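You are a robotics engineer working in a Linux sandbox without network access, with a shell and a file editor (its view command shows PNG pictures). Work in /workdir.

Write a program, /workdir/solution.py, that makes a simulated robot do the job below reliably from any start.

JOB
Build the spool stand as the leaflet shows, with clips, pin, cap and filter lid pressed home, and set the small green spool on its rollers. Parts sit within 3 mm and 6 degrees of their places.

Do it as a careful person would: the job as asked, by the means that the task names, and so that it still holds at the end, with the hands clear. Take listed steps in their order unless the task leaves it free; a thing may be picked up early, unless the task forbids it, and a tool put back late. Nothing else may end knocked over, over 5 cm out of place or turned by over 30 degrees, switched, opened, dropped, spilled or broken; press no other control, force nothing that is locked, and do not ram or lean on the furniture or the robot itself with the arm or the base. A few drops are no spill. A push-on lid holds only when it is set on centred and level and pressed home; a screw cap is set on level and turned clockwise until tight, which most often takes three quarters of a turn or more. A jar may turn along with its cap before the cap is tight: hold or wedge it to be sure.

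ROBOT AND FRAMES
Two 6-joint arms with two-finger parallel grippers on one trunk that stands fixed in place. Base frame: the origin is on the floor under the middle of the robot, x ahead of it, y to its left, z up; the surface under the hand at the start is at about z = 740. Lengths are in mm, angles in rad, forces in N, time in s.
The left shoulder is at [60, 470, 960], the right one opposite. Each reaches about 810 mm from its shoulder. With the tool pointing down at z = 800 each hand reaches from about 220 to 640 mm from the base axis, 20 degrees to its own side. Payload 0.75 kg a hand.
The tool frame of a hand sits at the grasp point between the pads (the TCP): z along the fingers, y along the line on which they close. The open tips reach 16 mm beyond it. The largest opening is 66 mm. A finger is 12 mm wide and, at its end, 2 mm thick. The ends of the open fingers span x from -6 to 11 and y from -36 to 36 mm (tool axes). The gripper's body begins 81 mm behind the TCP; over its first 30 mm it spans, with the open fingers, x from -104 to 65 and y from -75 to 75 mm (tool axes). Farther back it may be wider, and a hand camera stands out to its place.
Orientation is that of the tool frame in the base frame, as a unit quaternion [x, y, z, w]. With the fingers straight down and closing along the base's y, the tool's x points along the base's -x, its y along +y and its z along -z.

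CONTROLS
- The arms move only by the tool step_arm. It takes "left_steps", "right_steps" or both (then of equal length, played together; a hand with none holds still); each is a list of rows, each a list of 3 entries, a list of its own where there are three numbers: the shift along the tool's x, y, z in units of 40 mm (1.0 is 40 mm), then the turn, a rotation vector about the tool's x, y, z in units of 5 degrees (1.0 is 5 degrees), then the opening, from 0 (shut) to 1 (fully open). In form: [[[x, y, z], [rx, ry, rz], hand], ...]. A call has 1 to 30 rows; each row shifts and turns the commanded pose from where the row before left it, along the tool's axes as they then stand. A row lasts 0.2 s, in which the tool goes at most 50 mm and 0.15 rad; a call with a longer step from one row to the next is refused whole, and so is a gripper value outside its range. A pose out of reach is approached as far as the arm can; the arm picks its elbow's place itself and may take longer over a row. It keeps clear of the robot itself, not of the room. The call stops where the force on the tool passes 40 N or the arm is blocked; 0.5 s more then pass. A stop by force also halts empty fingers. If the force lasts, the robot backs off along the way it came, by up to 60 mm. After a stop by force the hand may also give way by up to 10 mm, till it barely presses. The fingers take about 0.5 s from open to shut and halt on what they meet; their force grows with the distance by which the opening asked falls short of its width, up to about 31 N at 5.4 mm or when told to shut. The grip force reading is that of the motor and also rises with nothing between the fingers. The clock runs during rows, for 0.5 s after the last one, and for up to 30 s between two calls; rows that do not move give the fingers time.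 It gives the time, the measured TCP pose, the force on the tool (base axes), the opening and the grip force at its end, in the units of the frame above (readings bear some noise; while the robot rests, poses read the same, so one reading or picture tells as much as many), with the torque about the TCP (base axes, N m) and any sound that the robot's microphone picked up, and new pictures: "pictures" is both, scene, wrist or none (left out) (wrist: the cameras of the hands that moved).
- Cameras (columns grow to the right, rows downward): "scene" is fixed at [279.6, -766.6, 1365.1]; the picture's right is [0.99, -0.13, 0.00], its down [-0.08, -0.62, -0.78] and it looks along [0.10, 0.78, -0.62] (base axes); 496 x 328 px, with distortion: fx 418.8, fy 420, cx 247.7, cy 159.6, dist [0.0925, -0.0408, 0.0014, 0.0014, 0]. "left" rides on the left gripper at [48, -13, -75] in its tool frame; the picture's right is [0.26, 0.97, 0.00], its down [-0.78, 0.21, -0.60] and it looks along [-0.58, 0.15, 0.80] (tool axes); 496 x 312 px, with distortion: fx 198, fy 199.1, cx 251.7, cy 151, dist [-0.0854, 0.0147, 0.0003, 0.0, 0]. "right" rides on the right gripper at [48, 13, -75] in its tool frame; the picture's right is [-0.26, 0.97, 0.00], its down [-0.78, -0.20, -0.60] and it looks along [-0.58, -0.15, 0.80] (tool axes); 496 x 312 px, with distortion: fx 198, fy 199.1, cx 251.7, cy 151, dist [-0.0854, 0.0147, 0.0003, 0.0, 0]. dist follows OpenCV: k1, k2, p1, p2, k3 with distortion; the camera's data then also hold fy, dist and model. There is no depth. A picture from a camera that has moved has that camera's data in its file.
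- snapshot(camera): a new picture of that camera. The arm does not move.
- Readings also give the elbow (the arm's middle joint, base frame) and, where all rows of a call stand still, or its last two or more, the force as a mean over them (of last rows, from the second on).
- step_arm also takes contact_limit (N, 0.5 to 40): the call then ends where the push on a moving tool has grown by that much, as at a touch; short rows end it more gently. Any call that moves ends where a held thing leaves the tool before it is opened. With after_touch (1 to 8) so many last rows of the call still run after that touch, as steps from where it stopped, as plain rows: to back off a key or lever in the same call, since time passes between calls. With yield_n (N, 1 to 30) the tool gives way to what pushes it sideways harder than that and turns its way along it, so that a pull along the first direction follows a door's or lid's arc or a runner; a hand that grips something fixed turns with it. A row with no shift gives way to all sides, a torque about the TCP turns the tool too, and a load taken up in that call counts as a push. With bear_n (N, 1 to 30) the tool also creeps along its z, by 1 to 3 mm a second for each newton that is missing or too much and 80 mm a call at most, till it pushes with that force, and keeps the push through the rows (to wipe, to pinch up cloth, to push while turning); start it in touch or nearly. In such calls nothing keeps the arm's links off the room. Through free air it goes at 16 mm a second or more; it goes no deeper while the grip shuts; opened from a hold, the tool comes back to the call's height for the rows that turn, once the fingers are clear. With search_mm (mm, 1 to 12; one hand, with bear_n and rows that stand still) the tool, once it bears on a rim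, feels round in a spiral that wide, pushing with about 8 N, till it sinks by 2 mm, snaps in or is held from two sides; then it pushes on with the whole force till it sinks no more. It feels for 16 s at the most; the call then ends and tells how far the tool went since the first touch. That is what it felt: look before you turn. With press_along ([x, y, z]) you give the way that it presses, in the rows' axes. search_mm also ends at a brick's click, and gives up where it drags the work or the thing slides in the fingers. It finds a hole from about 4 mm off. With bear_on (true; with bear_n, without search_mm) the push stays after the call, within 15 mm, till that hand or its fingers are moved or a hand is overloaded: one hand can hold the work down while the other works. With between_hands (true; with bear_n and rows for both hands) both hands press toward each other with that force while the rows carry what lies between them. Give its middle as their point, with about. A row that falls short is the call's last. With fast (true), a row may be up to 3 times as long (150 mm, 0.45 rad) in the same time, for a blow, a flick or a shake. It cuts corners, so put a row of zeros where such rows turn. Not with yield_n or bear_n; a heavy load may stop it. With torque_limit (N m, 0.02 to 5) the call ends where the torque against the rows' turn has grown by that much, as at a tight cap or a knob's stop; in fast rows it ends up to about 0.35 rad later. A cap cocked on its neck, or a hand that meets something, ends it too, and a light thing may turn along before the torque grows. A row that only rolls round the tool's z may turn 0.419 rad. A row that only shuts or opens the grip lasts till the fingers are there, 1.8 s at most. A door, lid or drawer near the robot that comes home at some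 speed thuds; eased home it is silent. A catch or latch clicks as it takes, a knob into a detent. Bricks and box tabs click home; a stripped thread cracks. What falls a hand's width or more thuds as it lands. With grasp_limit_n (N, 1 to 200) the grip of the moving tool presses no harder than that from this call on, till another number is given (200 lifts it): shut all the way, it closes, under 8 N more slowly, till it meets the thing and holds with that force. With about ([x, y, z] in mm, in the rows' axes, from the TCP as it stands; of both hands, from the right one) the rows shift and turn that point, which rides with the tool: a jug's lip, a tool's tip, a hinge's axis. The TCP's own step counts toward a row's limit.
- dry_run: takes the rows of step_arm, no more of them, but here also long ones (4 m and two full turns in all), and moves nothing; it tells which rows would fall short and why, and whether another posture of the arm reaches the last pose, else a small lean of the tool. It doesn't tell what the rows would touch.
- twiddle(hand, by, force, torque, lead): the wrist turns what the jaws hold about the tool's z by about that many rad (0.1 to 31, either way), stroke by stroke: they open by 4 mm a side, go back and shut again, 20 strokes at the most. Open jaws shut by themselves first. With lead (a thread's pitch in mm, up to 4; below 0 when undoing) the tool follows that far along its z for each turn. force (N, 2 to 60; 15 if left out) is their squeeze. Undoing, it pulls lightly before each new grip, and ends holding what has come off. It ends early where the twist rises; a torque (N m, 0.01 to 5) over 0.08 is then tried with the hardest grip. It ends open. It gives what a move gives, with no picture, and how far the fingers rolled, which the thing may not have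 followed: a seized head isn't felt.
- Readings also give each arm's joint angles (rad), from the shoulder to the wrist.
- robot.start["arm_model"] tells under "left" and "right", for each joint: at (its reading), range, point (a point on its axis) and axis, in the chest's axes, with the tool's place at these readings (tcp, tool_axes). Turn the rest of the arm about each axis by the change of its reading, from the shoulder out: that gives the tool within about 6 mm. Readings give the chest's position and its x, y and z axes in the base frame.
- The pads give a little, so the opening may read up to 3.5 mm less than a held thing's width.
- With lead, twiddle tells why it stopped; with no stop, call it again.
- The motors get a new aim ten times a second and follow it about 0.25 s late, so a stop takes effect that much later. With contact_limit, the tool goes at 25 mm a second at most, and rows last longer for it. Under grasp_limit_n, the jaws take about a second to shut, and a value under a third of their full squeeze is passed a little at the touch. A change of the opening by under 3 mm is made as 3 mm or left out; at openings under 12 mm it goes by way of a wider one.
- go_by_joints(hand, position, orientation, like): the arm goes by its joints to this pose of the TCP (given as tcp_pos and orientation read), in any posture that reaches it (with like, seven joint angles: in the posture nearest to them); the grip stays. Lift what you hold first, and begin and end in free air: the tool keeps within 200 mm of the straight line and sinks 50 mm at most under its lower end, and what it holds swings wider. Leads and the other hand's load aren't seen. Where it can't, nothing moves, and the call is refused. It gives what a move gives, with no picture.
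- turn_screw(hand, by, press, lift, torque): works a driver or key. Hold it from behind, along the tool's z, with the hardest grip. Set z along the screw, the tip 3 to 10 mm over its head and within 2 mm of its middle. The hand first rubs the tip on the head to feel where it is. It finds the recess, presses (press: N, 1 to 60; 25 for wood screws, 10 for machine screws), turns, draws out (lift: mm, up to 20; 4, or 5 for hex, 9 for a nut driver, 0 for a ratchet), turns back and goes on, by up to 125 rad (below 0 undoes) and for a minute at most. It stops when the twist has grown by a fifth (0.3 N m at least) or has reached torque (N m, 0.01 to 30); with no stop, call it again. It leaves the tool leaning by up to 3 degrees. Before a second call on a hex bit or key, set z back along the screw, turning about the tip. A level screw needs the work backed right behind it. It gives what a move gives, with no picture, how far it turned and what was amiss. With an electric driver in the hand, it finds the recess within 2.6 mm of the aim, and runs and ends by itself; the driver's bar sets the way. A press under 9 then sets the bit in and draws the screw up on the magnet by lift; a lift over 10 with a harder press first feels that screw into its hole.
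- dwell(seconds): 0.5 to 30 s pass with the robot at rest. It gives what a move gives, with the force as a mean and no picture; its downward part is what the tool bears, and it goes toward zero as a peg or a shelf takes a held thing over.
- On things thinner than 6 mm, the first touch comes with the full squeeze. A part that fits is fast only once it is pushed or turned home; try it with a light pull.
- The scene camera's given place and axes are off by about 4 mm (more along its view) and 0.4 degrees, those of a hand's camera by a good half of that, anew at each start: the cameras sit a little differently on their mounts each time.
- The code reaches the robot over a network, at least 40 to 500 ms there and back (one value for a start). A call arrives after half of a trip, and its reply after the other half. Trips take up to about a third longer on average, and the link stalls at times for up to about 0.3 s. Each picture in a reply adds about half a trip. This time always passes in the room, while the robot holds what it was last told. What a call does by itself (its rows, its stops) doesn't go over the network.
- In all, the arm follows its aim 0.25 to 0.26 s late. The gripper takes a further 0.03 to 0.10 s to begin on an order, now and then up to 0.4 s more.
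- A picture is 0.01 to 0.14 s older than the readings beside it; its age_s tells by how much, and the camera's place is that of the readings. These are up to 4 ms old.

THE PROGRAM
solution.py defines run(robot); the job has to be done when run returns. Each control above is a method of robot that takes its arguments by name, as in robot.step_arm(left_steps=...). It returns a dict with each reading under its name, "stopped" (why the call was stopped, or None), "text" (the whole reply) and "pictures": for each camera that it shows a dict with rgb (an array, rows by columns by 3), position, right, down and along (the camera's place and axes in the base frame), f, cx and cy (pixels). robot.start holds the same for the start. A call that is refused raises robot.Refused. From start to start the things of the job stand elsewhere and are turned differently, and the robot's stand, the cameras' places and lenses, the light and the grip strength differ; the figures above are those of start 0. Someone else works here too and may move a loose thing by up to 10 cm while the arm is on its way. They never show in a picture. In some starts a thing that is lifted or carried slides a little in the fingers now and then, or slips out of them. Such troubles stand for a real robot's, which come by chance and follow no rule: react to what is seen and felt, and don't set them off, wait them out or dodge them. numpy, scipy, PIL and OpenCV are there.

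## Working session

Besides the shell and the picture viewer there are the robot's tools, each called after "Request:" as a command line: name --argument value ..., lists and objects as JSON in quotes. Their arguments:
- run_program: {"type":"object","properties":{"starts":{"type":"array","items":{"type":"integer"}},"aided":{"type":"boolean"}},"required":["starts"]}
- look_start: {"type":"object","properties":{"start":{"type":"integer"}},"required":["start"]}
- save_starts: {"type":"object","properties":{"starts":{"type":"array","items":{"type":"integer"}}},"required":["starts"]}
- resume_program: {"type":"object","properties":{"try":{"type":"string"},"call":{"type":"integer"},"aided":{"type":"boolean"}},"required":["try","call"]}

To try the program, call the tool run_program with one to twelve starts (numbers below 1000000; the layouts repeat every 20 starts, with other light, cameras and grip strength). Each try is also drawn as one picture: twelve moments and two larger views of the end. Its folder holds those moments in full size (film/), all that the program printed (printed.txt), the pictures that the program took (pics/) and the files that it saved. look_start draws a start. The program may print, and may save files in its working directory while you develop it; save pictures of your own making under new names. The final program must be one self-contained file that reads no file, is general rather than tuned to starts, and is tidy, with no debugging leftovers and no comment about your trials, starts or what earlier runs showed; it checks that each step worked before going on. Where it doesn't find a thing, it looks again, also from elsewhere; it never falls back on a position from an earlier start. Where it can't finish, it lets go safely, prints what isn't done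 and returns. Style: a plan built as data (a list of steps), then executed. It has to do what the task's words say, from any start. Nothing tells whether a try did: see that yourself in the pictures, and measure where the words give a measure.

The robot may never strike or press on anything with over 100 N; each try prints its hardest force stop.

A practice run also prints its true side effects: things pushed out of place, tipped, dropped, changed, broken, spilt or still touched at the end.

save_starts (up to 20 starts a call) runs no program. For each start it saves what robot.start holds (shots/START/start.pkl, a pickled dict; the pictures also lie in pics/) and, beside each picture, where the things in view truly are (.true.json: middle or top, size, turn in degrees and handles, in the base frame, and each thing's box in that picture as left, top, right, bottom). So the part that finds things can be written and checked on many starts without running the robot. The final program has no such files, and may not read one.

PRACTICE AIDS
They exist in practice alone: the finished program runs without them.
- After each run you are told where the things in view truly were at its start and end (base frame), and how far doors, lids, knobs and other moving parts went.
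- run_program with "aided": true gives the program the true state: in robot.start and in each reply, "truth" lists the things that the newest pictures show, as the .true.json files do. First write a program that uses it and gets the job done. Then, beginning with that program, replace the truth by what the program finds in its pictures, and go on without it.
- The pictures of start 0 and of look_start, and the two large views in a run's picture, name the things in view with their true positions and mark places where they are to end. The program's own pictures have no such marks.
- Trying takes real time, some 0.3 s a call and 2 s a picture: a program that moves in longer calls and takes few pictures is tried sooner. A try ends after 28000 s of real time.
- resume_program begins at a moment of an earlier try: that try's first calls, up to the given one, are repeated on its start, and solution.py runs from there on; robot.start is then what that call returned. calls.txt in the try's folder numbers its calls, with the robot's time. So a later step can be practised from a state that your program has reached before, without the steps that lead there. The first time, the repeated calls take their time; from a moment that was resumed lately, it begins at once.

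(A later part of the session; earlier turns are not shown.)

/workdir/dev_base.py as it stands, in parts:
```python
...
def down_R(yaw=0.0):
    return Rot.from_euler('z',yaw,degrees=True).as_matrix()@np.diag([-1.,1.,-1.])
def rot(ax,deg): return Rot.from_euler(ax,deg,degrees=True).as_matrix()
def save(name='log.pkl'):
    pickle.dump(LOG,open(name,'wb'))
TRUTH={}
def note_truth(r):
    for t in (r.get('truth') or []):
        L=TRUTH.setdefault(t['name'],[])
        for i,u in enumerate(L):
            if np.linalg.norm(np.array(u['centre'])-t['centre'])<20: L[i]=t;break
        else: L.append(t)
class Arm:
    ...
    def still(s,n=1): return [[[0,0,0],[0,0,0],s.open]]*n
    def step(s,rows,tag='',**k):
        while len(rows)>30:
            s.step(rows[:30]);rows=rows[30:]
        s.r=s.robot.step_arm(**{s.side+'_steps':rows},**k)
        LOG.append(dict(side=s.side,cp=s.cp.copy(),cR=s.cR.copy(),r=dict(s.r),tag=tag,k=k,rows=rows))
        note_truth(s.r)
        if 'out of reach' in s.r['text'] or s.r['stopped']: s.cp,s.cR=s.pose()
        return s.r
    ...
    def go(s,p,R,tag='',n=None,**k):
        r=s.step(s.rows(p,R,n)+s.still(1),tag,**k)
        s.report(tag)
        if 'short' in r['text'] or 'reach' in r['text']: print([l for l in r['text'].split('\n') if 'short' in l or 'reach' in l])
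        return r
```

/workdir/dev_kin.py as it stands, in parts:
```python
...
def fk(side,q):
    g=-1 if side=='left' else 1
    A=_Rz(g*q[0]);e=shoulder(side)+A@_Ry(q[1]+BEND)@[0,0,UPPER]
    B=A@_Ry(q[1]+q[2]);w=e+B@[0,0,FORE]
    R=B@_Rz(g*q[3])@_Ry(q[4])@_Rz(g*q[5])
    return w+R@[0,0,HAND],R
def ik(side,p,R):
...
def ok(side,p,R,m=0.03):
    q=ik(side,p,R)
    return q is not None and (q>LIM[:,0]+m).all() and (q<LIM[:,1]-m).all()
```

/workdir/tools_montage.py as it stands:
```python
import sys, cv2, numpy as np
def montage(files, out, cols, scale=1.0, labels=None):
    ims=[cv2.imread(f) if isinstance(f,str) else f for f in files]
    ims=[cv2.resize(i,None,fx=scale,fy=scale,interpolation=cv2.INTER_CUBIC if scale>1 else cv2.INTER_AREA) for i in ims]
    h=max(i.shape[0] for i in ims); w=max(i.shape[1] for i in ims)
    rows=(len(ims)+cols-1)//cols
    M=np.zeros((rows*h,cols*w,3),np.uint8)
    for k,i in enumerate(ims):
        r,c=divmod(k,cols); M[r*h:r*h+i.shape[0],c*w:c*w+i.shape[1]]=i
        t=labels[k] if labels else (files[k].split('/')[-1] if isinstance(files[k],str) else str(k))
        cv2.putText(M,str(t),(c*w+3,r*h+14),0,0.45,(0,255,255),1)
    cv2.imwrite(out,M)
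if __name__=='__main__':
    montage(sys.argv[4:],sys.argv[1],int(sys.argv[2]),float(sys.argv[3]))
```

Request:
run_program --starts '[0,1]'

```text
start 0: the program ran to its end; ended at 293 s after 159 calls; force stops 0; side effects: none; picture: runs/006_start0/film.png
truly, at the start (base frame, mm): spool stand base middle [432.0, 56.0, 750.0], turned 91.0 degrees; side cheek middle [369.0, 394.0, 770.0], turned -84.0 degrees; spool roller middle [399.0, 308.0, 758.0], turned -84.0 degrees; side cheek middle [428.0, 401.0, 770.0], turned -84.0 degrees; spool roller middle [405.0, 253.0, 758.0], turned -84.0 degrees; filter pot middle [434.0, -185.0, 761.0], turned -75.0 degrees; filter wad middle [452.0, -252.0, 759.0], turned -75.0 degrees; guide pulley middle [525.0, -233.0, 751.0], turned -75.0 degrees; small green spool middle [519.0, 357.0, 814.0], turned -84.0 degrees; axle clip middle [360.0, -199.0, 756.0], turned -75.0 degrees; axle clip middle [374.0, -252.0, 756.0], turned -75.0 degrees; axle clip middle [388.0, -305.0, 756.0], turned -75.0 degrees; axle clip middle [402.0, -358.0, 756.0], turned -75.0 degrees; filter lid middle [471.0, -325.0, 752.0], turned -75.0 degrees; pulley pin middle [507.0, -166.0, 764.0], turned -75.0 degrees; pin cap middle [543.0, -306.0, 751.0], turned -75.0 degrees
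truly, at the end (base frame, mm): spool stand base middle [432.0, 56.0, 750.0], turned 91.0 degrees; side cheek middle [369.0, 394.0, 770.0], turned -84.0 degrees; spool roller middle [399.0, 308.0, 758.0], turned -84.0 degrees; side cheek middle [428.0, 401.0, 770.0], turned -84.0 degrees; spool roller middle [405.0, 253.0, 758.0], turned -84.0 degrees; filter pot middle [434.0, -185.0, 761.0], turned -75.0 degrees; filter wad middle [452.0, -252.0, 759.0], turned -75.0 degrees; guide pulley middle [525.0, -233.0, 751.0], turned -75.0 degrees; small green spool middle [519.0, 357.0, 814.0], turned -84.0 degrees; axle clip middle [360.0, -199.0, 756.0], turned -75.0 degrees; axle clip middle [374.0, -252.0, 756.0], turned -75.0 degrees; axle clip middle [388.0, -305.0, 756.0], turned -75.0 degrees; axle clip middle [402.0, -358.0, 756.0], turned -75.0 degrees; filter lid middle [471.0, -325.0, 752.0], turned -75.0 degrees; pulley pin middle [507.0, -166.0, 764.0], turned -75.0 degrees; pin cap middle [543.0, -306.0, 751.0], turned -75.0 degrees
left  [ 300.  400. 1000.] err [-0.5 -1.2 -0.5] [-0.69  0.11  0.11] F [6.4, -1.6, 1.2] None t 3.2
right  [400. -50. 850.] err [ 1.3 -3.6 -1.2] [-0.46  0.34 -0.11] F [-8.1, -11.3, 1.2] None t 6.1
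right  [ 330. -350. 1000.] err [ 1.2  2.3 -1.7] [0.34 0.23 0.  ] F [5.8, 3.9, 1.7] None t 148.1
left  [380. 100. 850.] err [-0.2  1.7  3. ] [-0.34  0.23  0.  ] F [-6.7, 8.1, 1.1] None t 151.4
left  [ 330.  350. 1000.] err [ 1.6 -1.3 -1.5] [-0.46  0.57  0.23] F [6.2, -4.5, 0.8] None t 293.2

start 1: the program ran to its end; ended at 282 s after 159 calls; force stops 0; side effects: none; picture: runs/006_start1/film.png
truly, at the start (base frame, mm): spool stand base middle [476.0, 100.0, 750.0], turned -74.0 degrees; side cheek middle [331.0, 474.0, 770.0], turned -85.0 degrees; spool roller middle [359.0, 387.0, 758.0], turned -85.0 degrees; side cheek middle [391.0, 479.0, 770.0], turned -85.0 degrees; spool roller middle [364.0, 332.0, 758.0], turned -85.0 degrees; filter pot middle [389.0, -148.0, 761.0], turned -75.0 degrees; filter wad middle [407.0, -215.0, 759.0], turned -75.0 degrees; guide pulley middle [480.0, -195.0, 751.0], turned -75.0 degrees; small green spool middle [481.0, 434.0, 814.0], turned -85.0 degrees; axle clip middle [315.0, -163.0, 756.0], turned -75.0 degrees; axle clip middle [330.0, -216.0, 756.0], turned -75.0 degrees; axle clip middle [344.0, -269.0, 756.0], turned -75.0 degrees; axle clip middle [359.0, -322.0, 756.0], turned -75.0 degrees; filter lid middle [427.0, -287.0, 752.0], turned -75.0 degrees; pulley pin middle [461.0, -128.0, 764.0], turned -75.0 degrees; pin cap middle [500.0, -267.0, 751.0], turned -75.0 degrees
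truly, at the end (base frame, mm): spool stand base middle [476.0, 100.0, 750.0], turned -74.0 degrees; side cheek middle [331.0, 474.0, 770.0], turned -85.0 degrees; spool roller middle [359.0, 387.0, 758.0], turned -85.0 degrees; side cheek middle [391.0, 479.0, 770.0], turned -85.0 degrees; spool roller middle [364.0, 332.0, 758.0], turned -85.0 degrees; filter pot middle [389.0, -148.0, 761.0], turned -75.0 degrees; filter wad middle [407.0, -215.0, 759.0], turned -75.0 degrees; guide pulley middle [480.0, -195.0, 751.0], turned -75.0 degrees; small green spool middle [481.0, 434.0, 814.0], turned -85.0 degrees; axle clip middle [315.0, -163.0, 756.0], turned -75.0 degrees; axle clip middle [330.0, -216.0, 756.0], turned -75.0 degrees; axle clip middle [344.0, -269.0, 756.0], turned -75.0 degrees; axle clip middle [359.0, -322.0, 756.0], turned -75.0 degrees; filter lid middle [427.0, -287.0, 752.0], turned -75.0 degrees; pulley pin middle [461.0, -128.0, 764.0], turned -75.0 degrees; pin cap middle [500.0, -267.0, 751.0], turned -75.0 degrees
left  [ 300.  400. 1000.] err [ 1.1 -1.7 -1.2] [-0.8   0.11  0.11] F [4.1, -1.6, 1.6] None t 3.2
right  [400. -50. 850.] err [ 0.  -1.7 -0.9] [-0.34 -0.23  0.  ] F [-4.8, -6.5, 0.6] None t 5.6
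right  [ 330. -350. 1000.] err [ 0.6  2.5 -1.5] [ 0.   -0.23 -0.11] F [6.8, 4.4, 2.6] None t 142.1
left  [380. 100. 850.] err [0.5 1.7 1.2] [-0.34  0.23  0.  ] F [-7.6, 8.2, 0.1] None t 145.3
left  [ 330.  350. 1000.] err [ 1.2 -2.1 -2. ] [-1.15  0.11  0.11] F [6.9, -4.0, 2.2] None t 281.8
```

```bash
cd /workdir; python3 -c "import matplotlib" ; cat > dev_plot.py <<'E'
import cv2,numpy as np
def plots(panels,out,cols=3,w=420,h=260):
    rows=(len(panels)+cols-1)//cols
    M=np.full((rows*h,cols*w,3),255,np.uint8)
    C=[(200,0,0),(0,0,220),(0,150,0),(0,140,220),(160,0,160),(120,120,0),(0,0,0)]
    for k,(title,series) in enumerate(panels):
        oy,ox=(k//cols)*h,(k%cols)*w
        X=np.concatenate([np.asarray(s[0],float) for s in series]);Y=np.concatenate([np.asarray(s[1],float) for s in series])
        x0,x1,y0,y1=X.min(),X.max()+1e-9,Y.min(),Y.max()+1e-9
        f=lambda x,y:(int(ox+45+(x-x0)/(x1-x0)*(w-55)),int(oy+h-20-(y-y0)/(y1-y0)*(h-40)))
        cv2.rectangle(M,f(x0,y0),f(x1,y1),(200,200,200))
        if y0<0<y1: cv2.line(M,f(x0,0),f(x1,0),(200,200,200))
        for i,s in enumerate(series):
            P=[f(x,y) for x,y in zip(s[0],s[1])]
            for p in P: cv2.circle(M,p,2,C[i%7],-1)
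            if len(s)<3:
                for a,b in zip(P,P[1:]): cv2.line(M,a,b,C[i%7])
        for t,p in ((title,(ox+50,oy+14)),('%.3g'%y1,(ox,oy+28)),('%.3g'%y0,(ox,oy+h-20)),('%.3g'%x0,(ox+45,oy+h-5)),('%.3g'%x1,(ox+w-45,oy+h-5))): cv2.putText(M,t,p,0,0.42,(0,0,0))
    cv2.imwrite(out,M)
E
cat > tmp/t.py <<'E'
exec(open('dev_base.py').read());exec(open('dev_kin.py').read())
from dev_plot import plots
P=[[] for j in range(6)]
for run in ('006_start0','006_start1'):
  Lg=pickle.load(open(f'runs/{run}/log.pkl','rb'))
  for s in ('right','left'):
    S=[l for l in Lg if l['side']==s and l['tag']=='sweep']
    qc=np.array([ik(s,l['cp'],l['cR']) for l in S]);q=np.array([ik(s,l['r'][s+'_tcp_pos'],Rot.from_quat(l['r'][s+'_orientation']).as_matrix()) for l in S])
    q2=np.array([np.delete(l['r'][s+'_joint angles'],2) for l in S])
    print((q-q2).mean(0)*1000,(q-q2).std(0)*1000)
    for j in range(6): P[j].append(((qc[:,j]-qc[:,j].mean())*1000,(q[:,j]-qc[:,j].mean())*1000))
    for t in ('dither8','dither14'):
        S=[l for l in Lg if l['side']==s and l['tag']==t]
        e=np.array([np.array(l['r'][s+'_tcp_pos'])-l['cp'] for l in S]);print(run,s,t,e.mean(0),e.std(0))
plots([('j%d'%j,P[j]) for j in range(6)],'tmp/a.png')
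E
python3 tmp/t.py
```

```text
[ 0.1  -2.15  2.04 -0.67 -0.42  1.03] [0.66 0.81 1.37 1.03 1.47 1.08]
006_start0 right dither8 [-0.07 -1.1  -5.46] [0.84 1.01 0.61]
006_start0 right dither14 [ 0.5  -0.64 -4.73] [0.54 0.51 0.66]
[ 0.21 -2.07  1.79 -0.71 -0.23  1.16] [0.57 0.84 1.23 1.07 1.5  1.24]
006_start0 left dither8 [-1.07 -0.4  -1.96] [0.78 1.13 1.15]
006_start0 left dither14 [-1.07  0.64 -1.73] [0.88 0.64 0.57]
[ 0.15 -2.19  2.12 -0.94 -0.6   1.09] [0.71 0.75 1.34 1.17 1.42 1.11]
006_start1 right dither8 [ 0.13 -1.2  -5.81] [0.96 0.65 1.08]
006_start1 right dither14 [ 0.58 -0.56 -5.09] [0.86 0.9  1.6 ]
[ 0.11 -2.17  1.91 -0.34 -0.27  0.73] [0.78 0.83 1.24 1.14 1.29 1.11]
006_start1 left dither8 [ 0.44  0.02 -1.94] [0.35 1.1  1.65]
006_start1 left dither14 [ 0.03  0.1  -1.82] [0.68 0.86 1.18]Traceback (most recent call last):
  File "<string>", line 1, in <module>
    import matplotlib
ModuleNotFoundError: No module named 'matplotlib'
```

View /workdir/tmp/a.png

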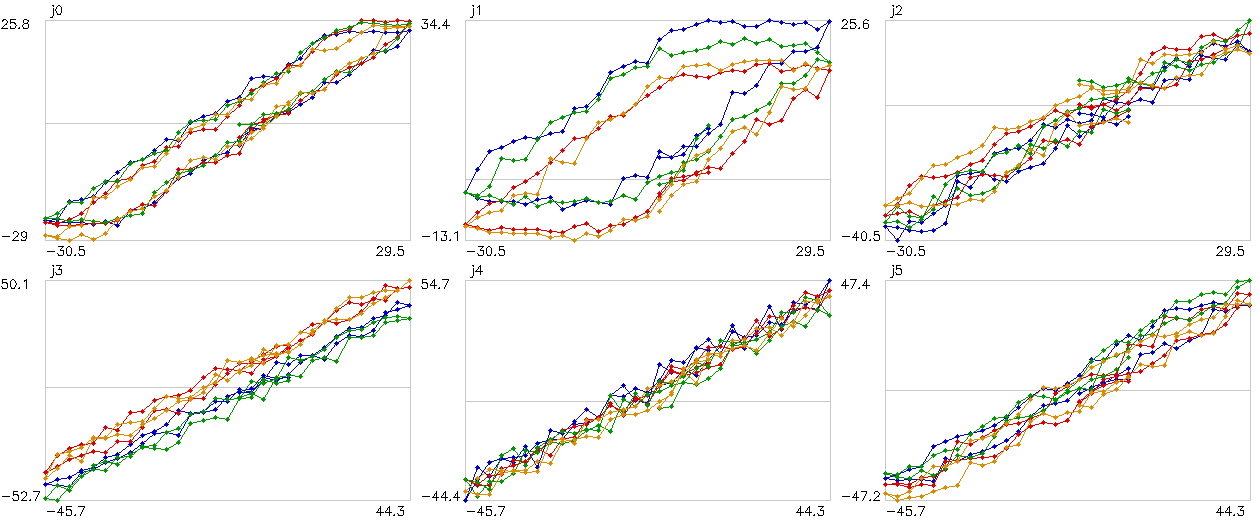

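```bash
cd /workdir; cat > tmp/t.py <<'E'
exec(open('dev_base.py').read());exec(open('dev_kin.py').read())
from dev_plot import plots
from scipy.optimize import least_squares
D=[]
for run in ('004_start19','005_start19','006_start0','006_start1'):
  for l in pickle.load(open(f'runs/{run}/log.pkl','rb'))[::1 if run<'006' else 6]:
    for s in ('left','right'):
        D.append((s,np.delete(l['r'][s+'_joint angles'],2),np.array(l['r'][s+'_tcp_pos']),Rot.from_quat(l['r'][s+'_orientation']).as_matrix()))
def res(x):
    global UPPER,BEND,FORE,HAND
    UPPER,BEND,FORE,HAND=x
    return np.concatenate([fk(s,q)[0]-p for s,q,p,R in D])
o=least_squares(res,[305.9,0.1974,300,200]);print(list(o.x),o.fun.std());res(o.x)
print(np.std([Rot.from_matrix(fk(s,q)[1]@R.T).as_rotvec() for s,q,p,R in D],0)*1000)
P=[[] for j in range(6)];Q=[[] for j in range(3)]
for run in ('006_start0',):
  Lg=pickle.load(open(f'runs/{run}/log.pkl','rb'))
  for s in ('right','left'):
    S=[l for l in Lg if l['side']==s and l['tag']=='sweep']
    qc=np.array([ik(s,l['cp'],l['cR']) for l in S])
    q=np.array([np.delete(l['r'][s+'_joint angles'],2) for l in S])
    for j in range(6): P[j].append((np.arange(len(q)),(q[:,j]-qc[:,j])*1000))
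    F=np.array([l['r'][s+'_contact_force'] for l in S])
    for j in range(3):Q[j].append((np.arange(len(q)),F[:,j]))
plots([('j%d'%j,P[j]) for j in range(6)]+[('F%d'%j,Q[j]) for j in range(3)],'tmp/a.png')
E
python3 tmp/t.py
```

```text
[np.float64(305.92619508712306), np.float64(0.19579244025984954), np.float64(300.0445387554603), np.float64(199.7885392505987)] 0.25578283831546
[1.02 1.2  1.49]
```

View /workdir/tmp/a.png

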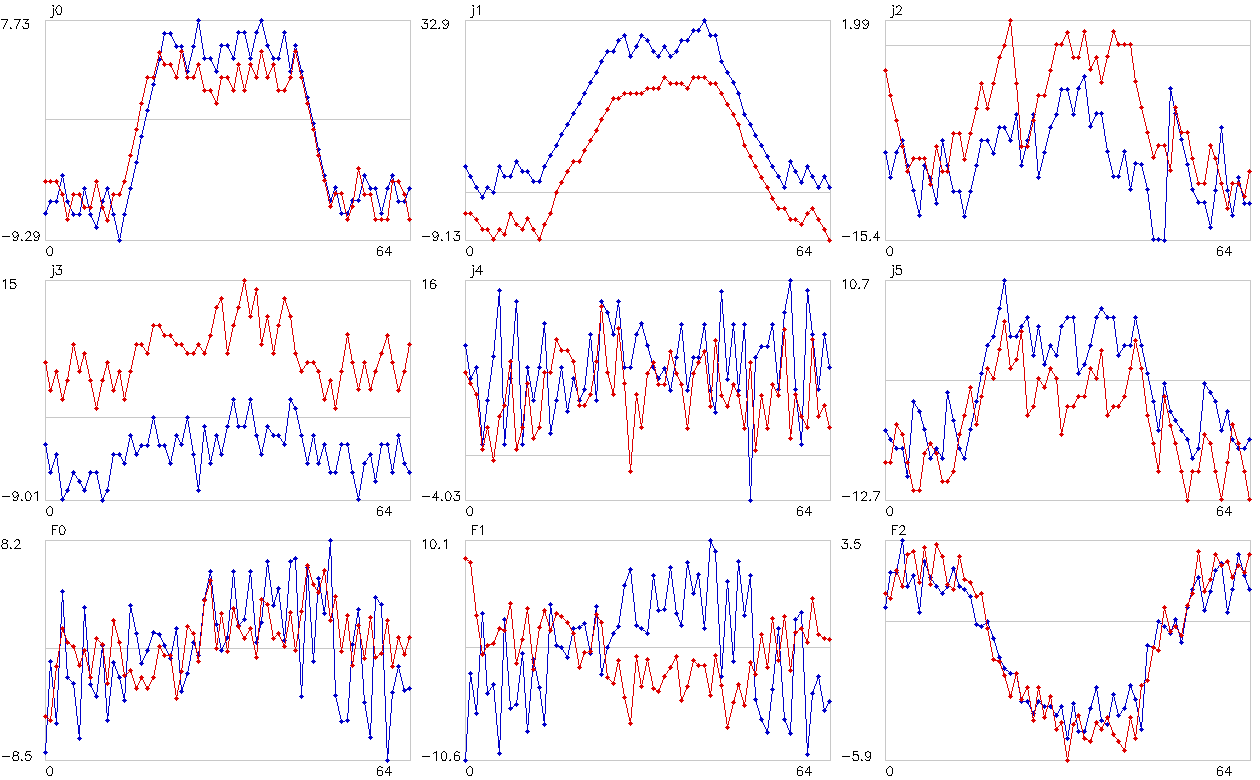

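```bash
cd /workdir; sed -i 's/^UPPER,BEND,FORE,HAND=.*/UPPER,BEND,FORE,HAND=305.93,0.1958,300.0,199.8/' dev_kin.py; cat dev_base.py dev_kin.py - > solution.py <<'E'
def run(robot):
    L=Arm(robot,'left');Rr=Arm(robot,'right');note_truth(robot.start)
    L.go([300,400,1000],down_R(0))
    arm=Rr
    arm.go([400,-50,850],down_R(0))
    for i in range(8): arm.step(arm.still(1),tag='zero')
    for i in range(15): arm.step(arm.rows(arm.cp+[0,0,0.01],arm.cR,1)+arm.still(1),tag='tiny')
    for i in range(8): arm.step(arm.still(1),tag='zero')
    for i in range(15): arm.step(arm.rows(arm.cp+[0,0,0.05],arm.cR,5)+arm.still(1),tag='tiny5')
    for i in range(25): arm.step(arm.rows(arm.cp+[0,0,-1],arm.cR,1)+arm.still(1),tag='down1')
    for i in range(25): arm.step(arm.rows(arm.cp+[0,0,1],arm.cR,4)+arm.still(1),tag='up4')
    for i in range(15): arm.step(arm.rows(arm.cp+[0,0,-1],arm.cR,1)+arm.still(1),tag='downcl',contact_limit=20)
    def view(arm,name,c,yaw,tilt,dist):
        R=rot('z',yaw)@rot('y',-tilt)@down_R(0)
        cam=np.array([48,-13 if arm is L else 13,-75.])
        p=np.array(c)+R@cam/np.linalg.norm(cam)*dist
        if not ok(arm.side,p,R) or abs(ik(arm.side,p,R)[4])<0.3: print('no',name,yaw,tilt);return
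        arm.step(arm.rows(arm.cp+[0,0,30],arm.cR)+arm.rows(p+[0,0,30],R))
        arm.go(p,R,pictures='wrist',tag=name)
    T=lambda n:sorted([np.array(t['centre']) for t in TRUTH[n]],key=lambda c:c[0]+c[1]*0.3)
    b=T('spool stand base')[0]
    for arm,sg in ((Rr,1),(L,-1)):
        for yaw,tilt,d,off in ((45,0,60,0),(0,0,60,-50),(90,0,60,-50),(45,20,60,50),(45,0,150,0),(135,0,60,0),(-45,0,60,-40),(45,10,40,80)):
            view(arm,'base',b+[0,off*sg,10],sg*yaw,tilt,d)
        arm.go([330,-sg*300,950],down_R(0))
    cl=T('axle clip')
    view(Rr,'clip',cl[-1],15,30,55)
    view(Rr,'clip',cl[-1],80,25,55)
    view(Rr,'clip',cl[-1],40,0,45)
    for n in ['filter pot','filter wad','filter lid','pin cap','guide pulley','pulley pin']:
        view(Rr,n,T(n)[0]+[0,0,10],30,20,40)
    save()
E
```

```text
(no output)
```

Request:
run_program --starts '[14]' --aided true

```text
start 14: the program ran to its end; ended at 225 s after 155 calls; force stops 0; side effects: none; picture: runs/007_start14/film.png
truly, at the start (base frame, mm): spool stand base middle [344.0, 90.0, 750.0], turned 96.0 degrees; side cheek middle [329.0, 452.0, 770.0], turned -89.0 degrees; spool roller middle [351.0, 364.0, 758.0], turned -89.0 degrees; side cheek middle [389.0, 454.0, 770.0], turned -89.0 degrees; spool roller middle [352.0, 309.0, 758.0], turned -89.0 degrees; filter pot middle [400.0, -157.0, 761.0], turned -87.0 degrees; filter wad middle [404.0, -227.0, 759.0], turned -87.0 degrees; guide pulley middle [479.0, -222.0, 751.0], turned -87.0 degrees; small green spool middle [475.0, 402.0, 814.0], turned -89.0 degrees; axle clip middle [325.0, -156.0, 756.0], turned -87.0 degrees; axle clip middle [328.0, -211.0, 756.0], turned -87.0 degrees; axle clip middle [332.0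, -266.0, 756.0], turned -87.0 degrees; axle clip middle [335.0, -321.0, 756.0], turned -87.0 degrees; filter lid middle [409.0, -302.0, 752.0], turned -87.0 degrees; pulley pin middle [475.0, -152.0, 764.0], turned -87.0 degrees; pin cap middle [484.0, -297.0, 751.0], turned -87.0 degrees
truly, at the end (base frame, mm): spool stand base middle [344.0, 90.0, 750.0], turned 96.0 degrees; side cheek middle [329.0, 452.0, 770.0], turned -89.0 degrees; spool roller middle [351.0, 364.0, 758.0], turned -89.0 degrees; side cheek middle [389.0, 454.0, 770.0], turned -89.0 degrees; spool roller middle [352.0, 309.0, 758.0], turned -89.0 degrees; filter pot middle [400.0, -157.0, 761.0], turned -87.0 degrees; filter wad middle [404.0, -227.0, 759.0], turned -87.0 degrees; guide pulley middle [479.0, -222.0, 751.0], turned -87.0 degrees; small green spool middle [475.0, 402.0, 814.0], turned -89.0 degrees; axle clip middle [325.0, -156.0, 756.0], turned -87.0 degrees; axle clip middle [328.0, -211.0, 756.0], turned -87.0 degrees; axle clip middle [332.0, -266.0, 756.0], turned -87.0 degrees; axle clip middle [335.0, -321.0, 756.0], turned -87.0 degrees; filter lid middle [409.0, -302.0, 752.0], turned -87.0 degrees; pulley pin middle [475.0, -152.0, 764.0], turned -87.0 degrees; pin cap middle [484.0, -297.0, 751.0], turned -87.0 degrees
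ight  [400. -50. 850.] err [ 1.7 -3.   0.5] [-0.34 -0.11  0.23] F [-7.8, -10.9, 0.8] None t 5.8
right base [315.2  73.5 810. ] err [  2.3  -4.5 -20. ] [-1.23 -0.02 -0.69] F [8.3, 16.5, -2.6] None t 146.8
right base [312.   48.7 810. ] err [ 0.8  0.4 -2.5] [ 0.   -0.69  0.11] F [-0.2, -0.8, 3.3] None t 150.2
right base [335.3   8.  810. ] err [ 0.3  0.7 -1.5] [ 0.24 -0.73 -0.65] F [-0.1, 0.6, 2.2] None t 154.9
right base [304.5 112.8 796. ] err [ 5.4 -2.4 -2.6] [-0.06 -0.68 -0.56] F [1.0, 1.6, 3.6] None t 158.4
right base [272.1  48.7 885. ] err [ -0.7  -2.  -11.2] [-0.5  -0.58 -0.33] F [3.6, 10.9, 0.8] None t 161.2
no base 135 0
no base -45 0
no base 45 10
right  [ 330. -300.  950.] err [-1.5  0.7 -7.9] [ 0.46  0.   -0.34] F [6.2, 5.5, -0.2] None t 164.5
left base [315.2 106.5 810. ] err [ 2.9 -1.8  6.3] [-0.81 -0.16  0.59] F [1.2, -0.3, 3.0] None t 168.8
left base [312.  131.3 810. ] err [-0.3 -4.5  6.9] [-0.92 -0.34 -0.57] F [0.5, -0.8, 3.2] None t 172.1
left base [335.3 172.  810. ] err [ 0.7 -4.9  6. ] [-0.73 -0.24 -0.16] F [0.4, -1.9, 3.1] None t 176.9
left base [304.5  67.2 796. ] err [ 4.4 -1.7  7.2] [-0.63 -0.44  0.03] F [1.6, -0.8, 3.3] None t 180.4
left base [272.1 131.3 885. ] err [-0.3 -3.9  5.8] [-0.73 -0.57 -0.18] F [-0.3, -1.3, 3.4] None t 183.3
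left base [360.5 118.8 810. ] err [-0.3 -4.6  6. ] [-0.89 -0.25 -0.18] F [0.7, -1.2, 2.5] None t 188.1
left base [327.5 101.2 810. ] err [ 3.4 -1.8  6.1] [-0.74 -0.31  0.13] F [0.7, -0.2, 2.8] None t 195.4
left base [321.   24.9 789.1] err [ 4.4 -1.8  7.4] [-0.79 -0.09  0.58] F [0.8, -1.2, 3.4] None t 200.1
left  [330. 300. 950.] err [-0.4 -3.  -2.5] [-0.57  0.34 -0.46] F [6.8, -5.4, -0.5] None t 203.2
right clip [ 276.3 -160.8  781. ] err [ 4.1 -2.1 -2.5] [ 0.14 -0.6  -0.59] F [1.3, -1.9, 4.3] None t 206.6
right clip [ 309.2 -199.9  785.1] err [-2.6  1.4 -2.6] [ 0.66 -0.5  -1.9 ] F [-2.4, -1.2, 4.9] None t 210.9
right clip [ 302.4 -166.4  793.5] err [ 3.3  0.8 -1.3] [ 0.78 -0.81 -2.08] F [0.3, -0.9, 2.9] None t 214.2
right filter pot [ 369.9 -167.7  795. ] err [ 0.3  0.3 -0.4] [ 0.52 -0.77 -1.74] F [1.9, 1.1, 3.1] None t 216.9
no filter wad 30 20
no filter lid 30 20
right pin cap [ 453.9 -307.7  785. ] err [-4.  -1.6 -0.5] [ 0.88 -0.56 -2.01] F [1.6, 1.5, 3.9] None t 220.0
right guide pulley [ 448.9 -232.7  785. ] err [-3.9 -5.4 -2.6] [ 0.41 -0.2  -1.97] F [-3.4, -2.2, 4.8] None t 222.6
right pulley pin [ 444.9 -162.7  798. ] err [ 0.7 -5.5 -1.1] [ 0.38 -0.44 -2.1 ] F [-0.4, -1.5, 4.1] None t 225.1
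```

```bash
cd /workdir; cat > tmp/t.py <<'E'
exec(open('dev_base.py').read());exec(open('dev_kin.py').read())
from dev_plot import plots
from tools_montage import montage
Lg=pickle.load(open('runs/007_start14/log.pkl','rb'));s='right'
S=[l for l in Lg if l['tag'] in('zero','tiny','tiny5','down1','up4','downcl')]
p=np.array([l['r'][s+'_tcp_pos'] for l in S]);c=np.array([l['cp'] for l in S]);n=np.arange(len(S))
q=np.array([np.delete(l['r'][s+'_joint angles'],2) for l in S]);qc=np.array([ik(s,l['cp'],l['cR']) for l in S])
plots([('xyz'[j],[(n,p[:,j]-c[0,j]),(n,c[:,j]-c[0,j])]) for j in range(3)]+[('j%d'%j,[(n,(q[:,j]-qc[0,j])*1000),(n,(qc[:,j]-qc[0,j])*1000)]) for j in range(6)],'tmp/a.png')
ims=[l['r']['pictures'][l['side']]['rgb'][::-1,::-1,::-1][130:280,160:360].copy() for l in Lg if 'pictures' in l['k'] and l['tag']!='base']
ims+=[l['r']['pictures'][l['side']]['rgb'][::-1,::-1,::-1][130:280,160:360].copy() for l in Lg if l['tag']=='base'][-2:]
montage(ims,'tmp/b.png',3,2.6)
print([l['r']['text'] for l in Lg if l['tag']=='downcl'][3][-300:])
E
python3 tmp/t.py
```

```text
ng: 66.0
right_finger_force: 0.0
right_joint angles: [0.89, 0.801, 0.0, 1.079, -0.003, 1.278, 0.888]
right_elbow: [222.0, -271.0, 1126.1]
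right joints allow a turn about the tool's z of: [2.094, -3.84]
chest position: [-0.1, 0.0, 960.0]
chest axes: [[1.0, 0.0, 0.0], [0.0, 1.0, 0.0], [0.0, 0.0, 1.0]]
```

View /workdir/tmp/a.png

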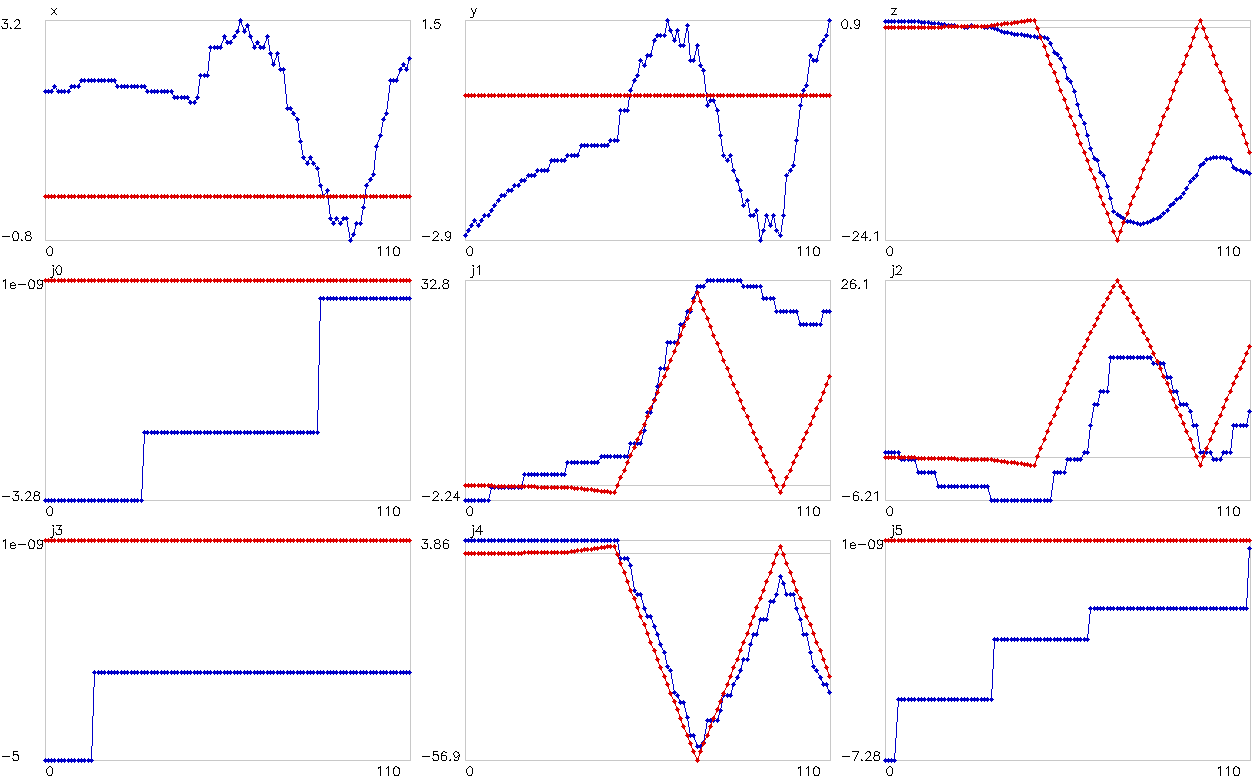

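View /workdir/tmp/b.png

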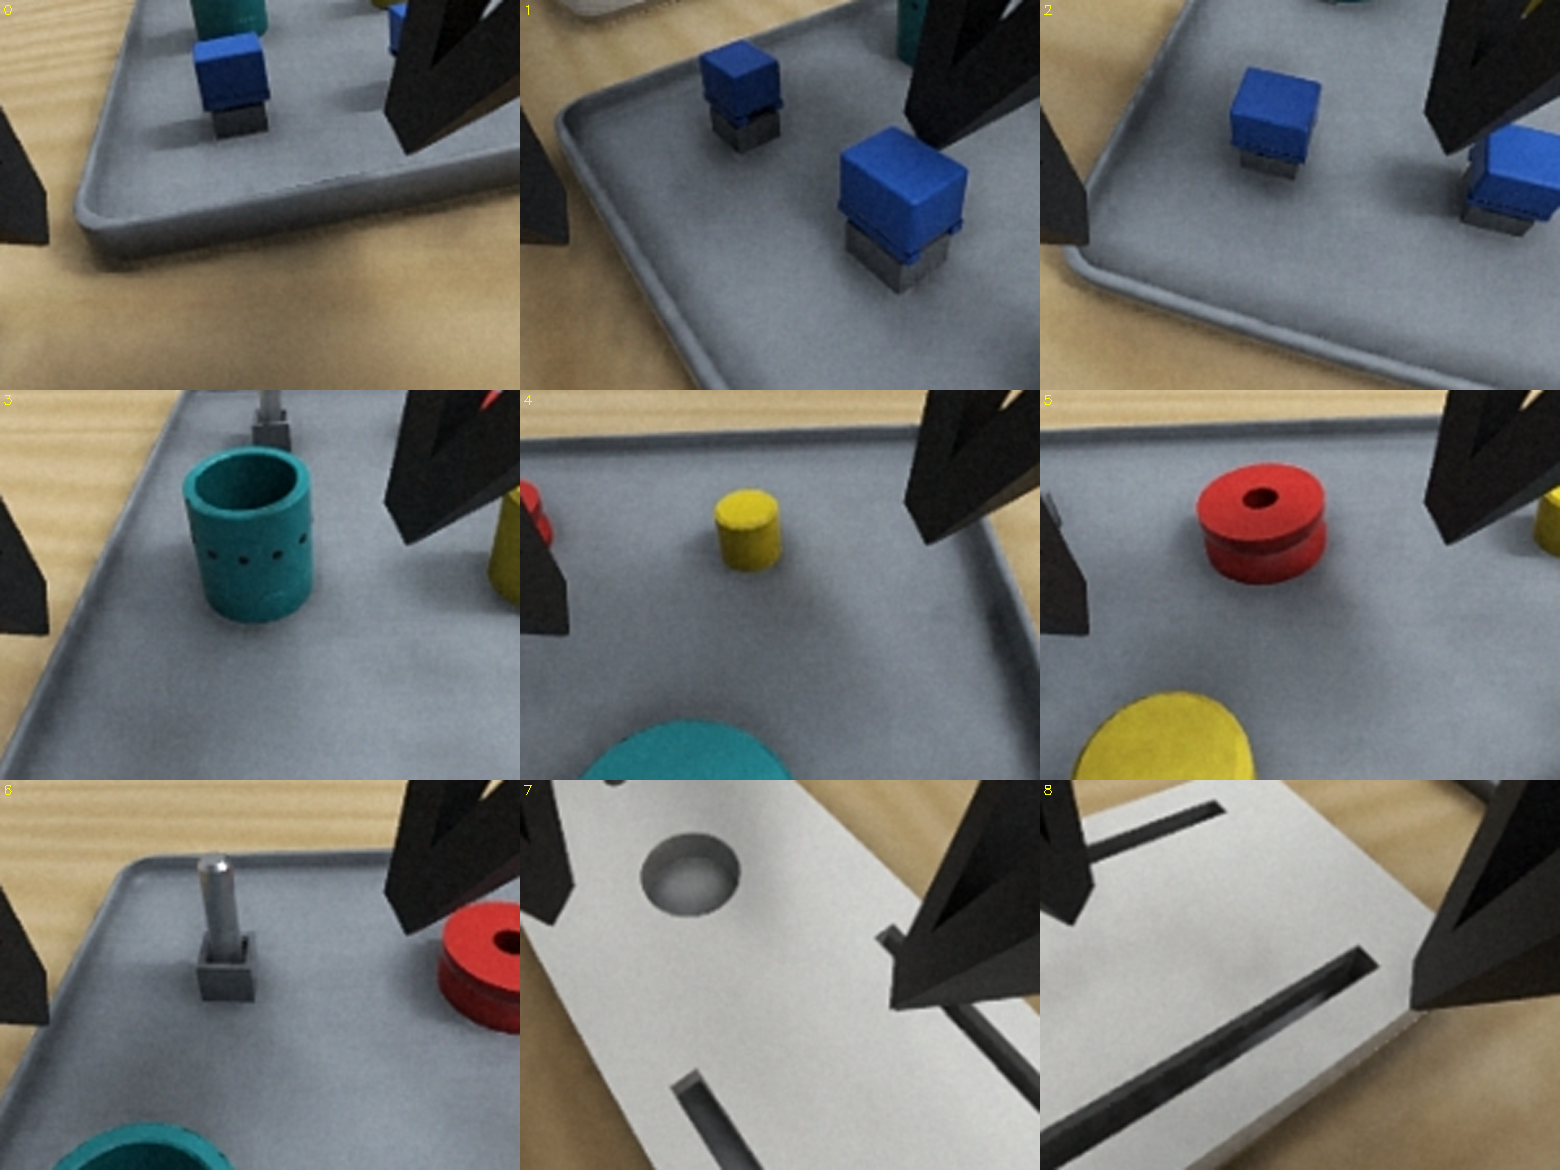

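```bash
cd /workdir; mkdir -p src; cat > src/a_head.py <<'E'
"""Builds the spool stand with two arms, guided by the hand cameras.

Lengths are in mm, angles in rad unless a name says degrees; poses are 4x4 matrices.
"""
from dataclasses import dataclass, field

import cv2
import numpy as np
from scipy.spatial.transform import Rotation

# ---------------------------------------------------------------- poses

DEG = np.pi / 180
X, Y, Z = np.eye(3)


def pose(position=(0, 0, 0), turn=(0, 0, 0)):
    """A pose from a position and a rotation vector or matrix."""
    turn = np.asarray(turn, float)
    T = np.eye(4)
    T[:3, :3] = turn if turn.ndim == 2 else cv2.Rodrigues(turn)[0]
    T[:3, 3] = position
    return T


def shift(x=0.0, y=0.0, z=0.0):
    return pose((x, y, z))


def spin(axis, angle):
    return pose(turn=np.asarray(axis, float) * angle)


def inverse(T):
    return pose(-T[:3, :3].T @ T[:3, 3], T[:3, :3].T)


def carry(T, points):
    return np.asarray(points, float) @ T[:3, :3].T + T[:3, 3]


def rotvec(T):
    return Rotation.from_matrix(T[:3, :3]).as_rotvec()


def gap(A, B):
    """Shift and turn, in the outer axes, that take pose A to pose B."""
    return np.r_[B[:3, 3] - A[:3, 3], rotvec(B @ A.T if A.shape == (3, 3) else B[:3, :3] @ A[:3, :3].T)]


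def nudge(T, step):
    """Pose T shifted and turned about its own origin, in the outer axes."""
    return pose(T[:3, 3] + step[:3], pose(turn=step[3:])[:3, :3] @ T[:3, :3])


def heading(T):
    return np.arctan2(T[1, 0], T[0, 0])


def flat(x, y, z, yaw=0.0):
    return pose((x, y, z), Z * yaw)


def wrap(angle, period=2 * np.pi):
    return (angle + period / 2) % period - period / 2


def unit(v):
    return v / np.maximum(np.linalg.norm(v, axis=-1, keepdims=True), 1e-12)


E
cat > src/c_solid.py <<'E'
# ---------------------------------------------------------------- solids


@dataclass
class Solid:
    """A box or a cylinder (along its own z), possibly cut out of its shape."""
    round: bool
    at: np.ndarray
    half: np.ndarray
    colour: str = None
    cut: bool = False
    edges: str = "all"

    def span(self, origin, rays):
        """Where rays enter and leave, and the normals there (shape axes)."""
        R = self.at[:3, :3]
        o, d = (origin - self.at[:3, 3]) @ R, rays @ R
        d = np.where(np.abs(d) < 1e-9, 1e-9, d)
        near, far = (-np.sign(d) * self.half - o) / d, (np.sign(d) * self.half - o) / d
        if self.round:
            a, b = d[:, 0] ** 2 + d[:, 1] ** 2, d[:, :2] @ o[:2]
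            root = b * b - a * (o[:2] @ o[:2] - self.half[0] ** 2)
            root = np.where(root > 0, np.sqrt(np.abs(root)), -1e6)
            near[:, :2], far[:, :2] = ((-b - root) / a)[:, None], ((-b + root) / a)[:, None]
        ends = []
        for t, axis, sign in ((near.max(1), near.argmax(1), -1), (far.min(1), far.argmin(1), 1)):
            normal = np.eye(3)[axis] * np.sign(d) * sign
            if self.round:
                normal = np.where(axis[:, None] < 2, unit((o + d * t[:, None]) * (1, 1, 0)), normal)
            ends += [t, normal @ R.T]
        return ends

    def outline(self, eye, spacing):
        """Points and tangents (shape axes) on the edges and, seen from eye, on the limbs."""
        points, tangents = [], []

        def along(length):
            n = max(2, int(length / spacing))
            return (np.arange(n) + 0.5) / n * 2 - 1

        levels = (1,) if self.edges == "top" else (1, -1)
        if self.round:
            a = along(2 * np.pi * self.half[0]) * np.pi
            for level in levels:
                points.append(np.c_[np.cos(a), np.sin(a), np.full(len(a), level)])
                tangents.append(np.c_[-np.sin(a), np.cos(a), 0 * a])
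            o = carry(inverse(self.at), eye)
            ratio = self.half[0] / max(np.hypot(o[0], o[1]), 1e-6)
            if ratio < 1 and self.edges == "all" and not self.cut:
                s = along(2 * self.half[2])
                for a in np.arctan2(o[1], o[0]) + np.array([1, -1]) * np.arccos(ratio):
                    points.append(np.c_[np.full(len(s), np.cos(a)), np.full(len(s), np.sin(a)), s])
                    tangents.append(np.tile(Z, (len(s), 1)))
        else:
            for axis in range(3 if self.edges == "all" else 2):
                s = along(2 * self.half[axis])
                for u in (1, -1):
                    for v in levels:
                        points.append(np.insert(np.tile([u, v], (len(s), 1)).astype(float), axis, s, 1))
                        tangents.append(np.tile(np.eye(3)[axis], (len(s), 1)))
        return carry(self.at, np.vstack(points) * self.half), np.vstack(tangents) @ self.at[:3, :3].T


def box(x, y, z, **more):
    """A box from its extents along the three axes."""
    extent = np.array([x, y, z], float)
    return Solid(False, pose(extent.mean(1)), np.diff(extent)[:, 0] / 2, **more)


def post(diameter, z, x=0.0, y=0.0, **more):
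    """An upright cylinder."""
    return Solid(True, shift(x, y, np.mean(z)), np.array([diameter, diameter, z[1] - z[0]]) / 2, **more)


def shaft(diameter, y, **more):
    """A cylinder along y."""
    at = shift(y=np.mean(y)) @ spin(X, -np.pi / 2)
    return Solid(True, at, np.array([diameter, diameter, y[1] - y[0]]) / 2, **more)


def both(half):
    return -half, half


@dataclass
class Shape:
    colour: str
    solids: list

    def __post_init__(self):
        self.radius = max(np.linalg.norm(s.at[:3, 3]) + np.linalg.norm(s.half) for s in self.solids)
        for solid in self.solids:
            solid.colour = solid.colour or self.colour

    def hit(self, origin, rays):
        """Distance, normal and colour index where each ray first meets the shape."""
        depth, normal, colour = np.full(len(rays), np.inf), np.zeros_like(rays), np.zeros(len(rays), int)
        cuts = [s.span(origin, rays) for s in self.solids if s.cut]
        for solid in self.solids:
            if solid.cut:
                continue
            t, n, leave, _ = solid.span(origin, rays)
            for start, _, end, wall in cuts:
                within = (start <= t + 1e-3) & (t < end)
                t, n = np.where(within, end, t), np.where(within[:, None], -wall, n)
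            first = (t < leave - 1e-3) & (t > 0) & (t < depth)
            depth[first], normal[first], colour[first] = t[first], n[first], COLOUR_NAMES.index(solid.colour)
        return depth, normal, colour


def cast(placed, rays):
    """First hit of camera rays on (shape, pose in the camera's frame) pairs."""
    depth, normal = np.full(len(rays), np.inf), np.zeros_like(rays)
    owner, colour = np.full(len(rays), -1), np.full(len(rays), COLOUR_NAMES.index("wood"))
    for index, (shape, T) in enumerate(placed):
        centre = T[:3, 3]
        close = np.flatnonzero(centre @ centre - (rays @ centre) ** 2 < shape.radius ** 2)
        if len(close):
            t, n, c = shape.hit(inverse(T)[:3, 3], rays[close] @ T[:3, :3])
            first = t < depth[close]
            at = close[first]
            depth[at], normal[at], owner[at], colour[at] = t[first], n[first] @ T[:3, :3].T, index, c[first]
    return depth, normal, owner, colour


E
cat > tmp/t.py <<'E'
import pickle,json,glob,numpy as np,cv2
for run in ('005_start19','007_start14'):
    seen={}
    for l in pickle.load(open(f'runs/{run}/log.pkl','rb')):
        for t in l['r'].get('truth') or []:
            if 'tray' in t['name'] or t['name'] not in ('spool stand base','side cheek','spool roller','filter pot','filter wad','guide pulley','small green spool','axle clip','filter lid','pulley pin','pin cap'): seen[t['name']]=t
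    for t in seen.values(): print(t)
# colours
def proj(p,P):
    Pc=(np.array(P)-p['position'])@np.c_[p['right'],p['down'],p['along']]
    K=np.array([[p['f'],0,p['cx']],[0,p['fy'],p['cy']],[0,0,1]])
    return cv2.projectPoints(Pc[None],np.zeros(3),np.zeros(3),K,p['dist'])[0][0,0]
for i in range(0,20,2):
    d=pickle.load(open(f'shots/{i}/start.pkl','rb'))
    out=[]
    for c in ('left','right'):
        im=d['pictures'][c]['rgb'];p=d['pictures'][c]
        for t in json.load(open(f'shots/{i}/pics/000_{c}.true.json'))['things']:
            if 'box' not in t or t['name'] not in ('spool stand base','filter lid','filter wad'): continue
            l,tp,r,b=t['box'];u,v=(l+r)//2,(tp+b)//2
            if 0<u<495 and 0<v<311: out.append((c[0],t['name'][-4:],im[v,u].tolist()))
    print(i,d['pictures']['left']['f'],d['pictures']['left']['dist'][:2],out)
E
python3 tmp/t.py
```

```text
{'name': 'spool stand leaflet', 'centre': [666.0, 232.0, 873.0], 'size': [420.0, 193.0, 265.0], 'yaw': -90.0, 'tilt': 0, 'foot_top_z': [740.0, 1005.0]}
{'name': 'spool stand parts tray', 'centre': [395.0, 392.0, 746.0], 'size': [250.0, 250.0, 12.0], 'yaw': -90.0, 'tilt': 0, 'foot_top_z': [740.0, 752.0]}
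{'name': 'spool stand fittings tray', 'centre': [434.0, -212.0, 748.0], 'size': [250.0, 250.0, 16.0], 'yaw': -92.0, 'tilt': 0, 'foot_top_z': [740.0, 756.0]}
0 198.0 [-0.0854  0.0147] [('l', 'base', [217, 218, 217]), ('l', ' wad', [88, 75, 8]), ('l', ' lid', [50, 139, 148]), ('r', 'base', [217, 212, 213]), ('r', ' wad', [206, 182, 55]), ('r', ' lid', [49, 142, 153])]
2 198.0 [-0.0854  0.0147] [('l', 'base', [230, 219, 202]), ('r', 'base', [187, 185, 176]), ('r', ' wad', [191, 172, 47]), ('r', ' lid', [61, 136, 135])]
4 198.0 [-0.0854  0.0147] [('l', 'base', [238, 227, 212]), ('l', ' wad', [79, 64, 8]), ('r', 'base', [173, 158, 146]), ('r', ' wad', [193, 167, 53]), ('r', ' lid', [50, 130, 127])]
6 198.0 [-0.0854  0.0147] [('l', 'base', [184, 185, 186]), ('l', ' lid', [44, 122, 131]), ('r', 'base', [181, 185, 200]), ('r', ' wad', [170, 156, 51]), ('r', ' lid', [41, 120, 141])]
8 198.0 [-0.0854  0.0147] [('l', 'base', [191, 180, 174]), ('l', ' wad', [74, 62, 8]), ('l', ' lid', [51, 119, 122]), ('r', 'base', [155, 151, 151]), ('r', ' wad', [172, 153, 46]), ('r', ' lid', [43, 115, 128])]
10 198.0 [-0.0854  0.0147] [('l', 'base', [180, 177, 170]), ('l', ' wad', [65, 53, 13]), ('r', 'base', [200, 202, 196]), ('r', ' wad', [191, 175, 53]), ('r', ' lid', [48, 132, 137])]
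12 198.0 [-0.0854  0.0147] [('l', 'base', [196, 186, 173]), ('l', ' wad', [71, 57, 5]), ('r', 'base', [169, 162, 153]), ('r', ' wad', [177, 152, 40]), ('r', ' lid', [53, 122, 121])]
14 198.0 [-0.0854  0.0147] [('l', 'base', [181, 183, 180]), ('l', ' wad', [86, 76, 12]), ('l', ' lid', [61, 138, 145]), ('r', 'base', [225, 230, 231]), ('r', ' wad', [221, 205, 65]), ('r', ' lid', [65, 166, 174])]
16 198.0 [-0.0854  0.0147] [('l', 'base', [222, 215, 197]), ('l', ' wad', [81, 66, 8]), ('l', ' lid', [13, 39, 34]), ('r', 'base', [231, 222, 203]), ('r', ' wad', [219, 191, 52]), ('r', ' lid', [53, 147, 139])]
18 198.0 [-0.0854  0.0147] [('l', 'base', [199, 202, 196]), ('l', ' wad', [73, 66, 8]), ('l', ' lid', [12, 37, 38]), ('r', 'base', [219, 207, 193]), ('r', ' wad', [221, 188, 52]), ('r', ' lid', [56, 148, 146])]
```

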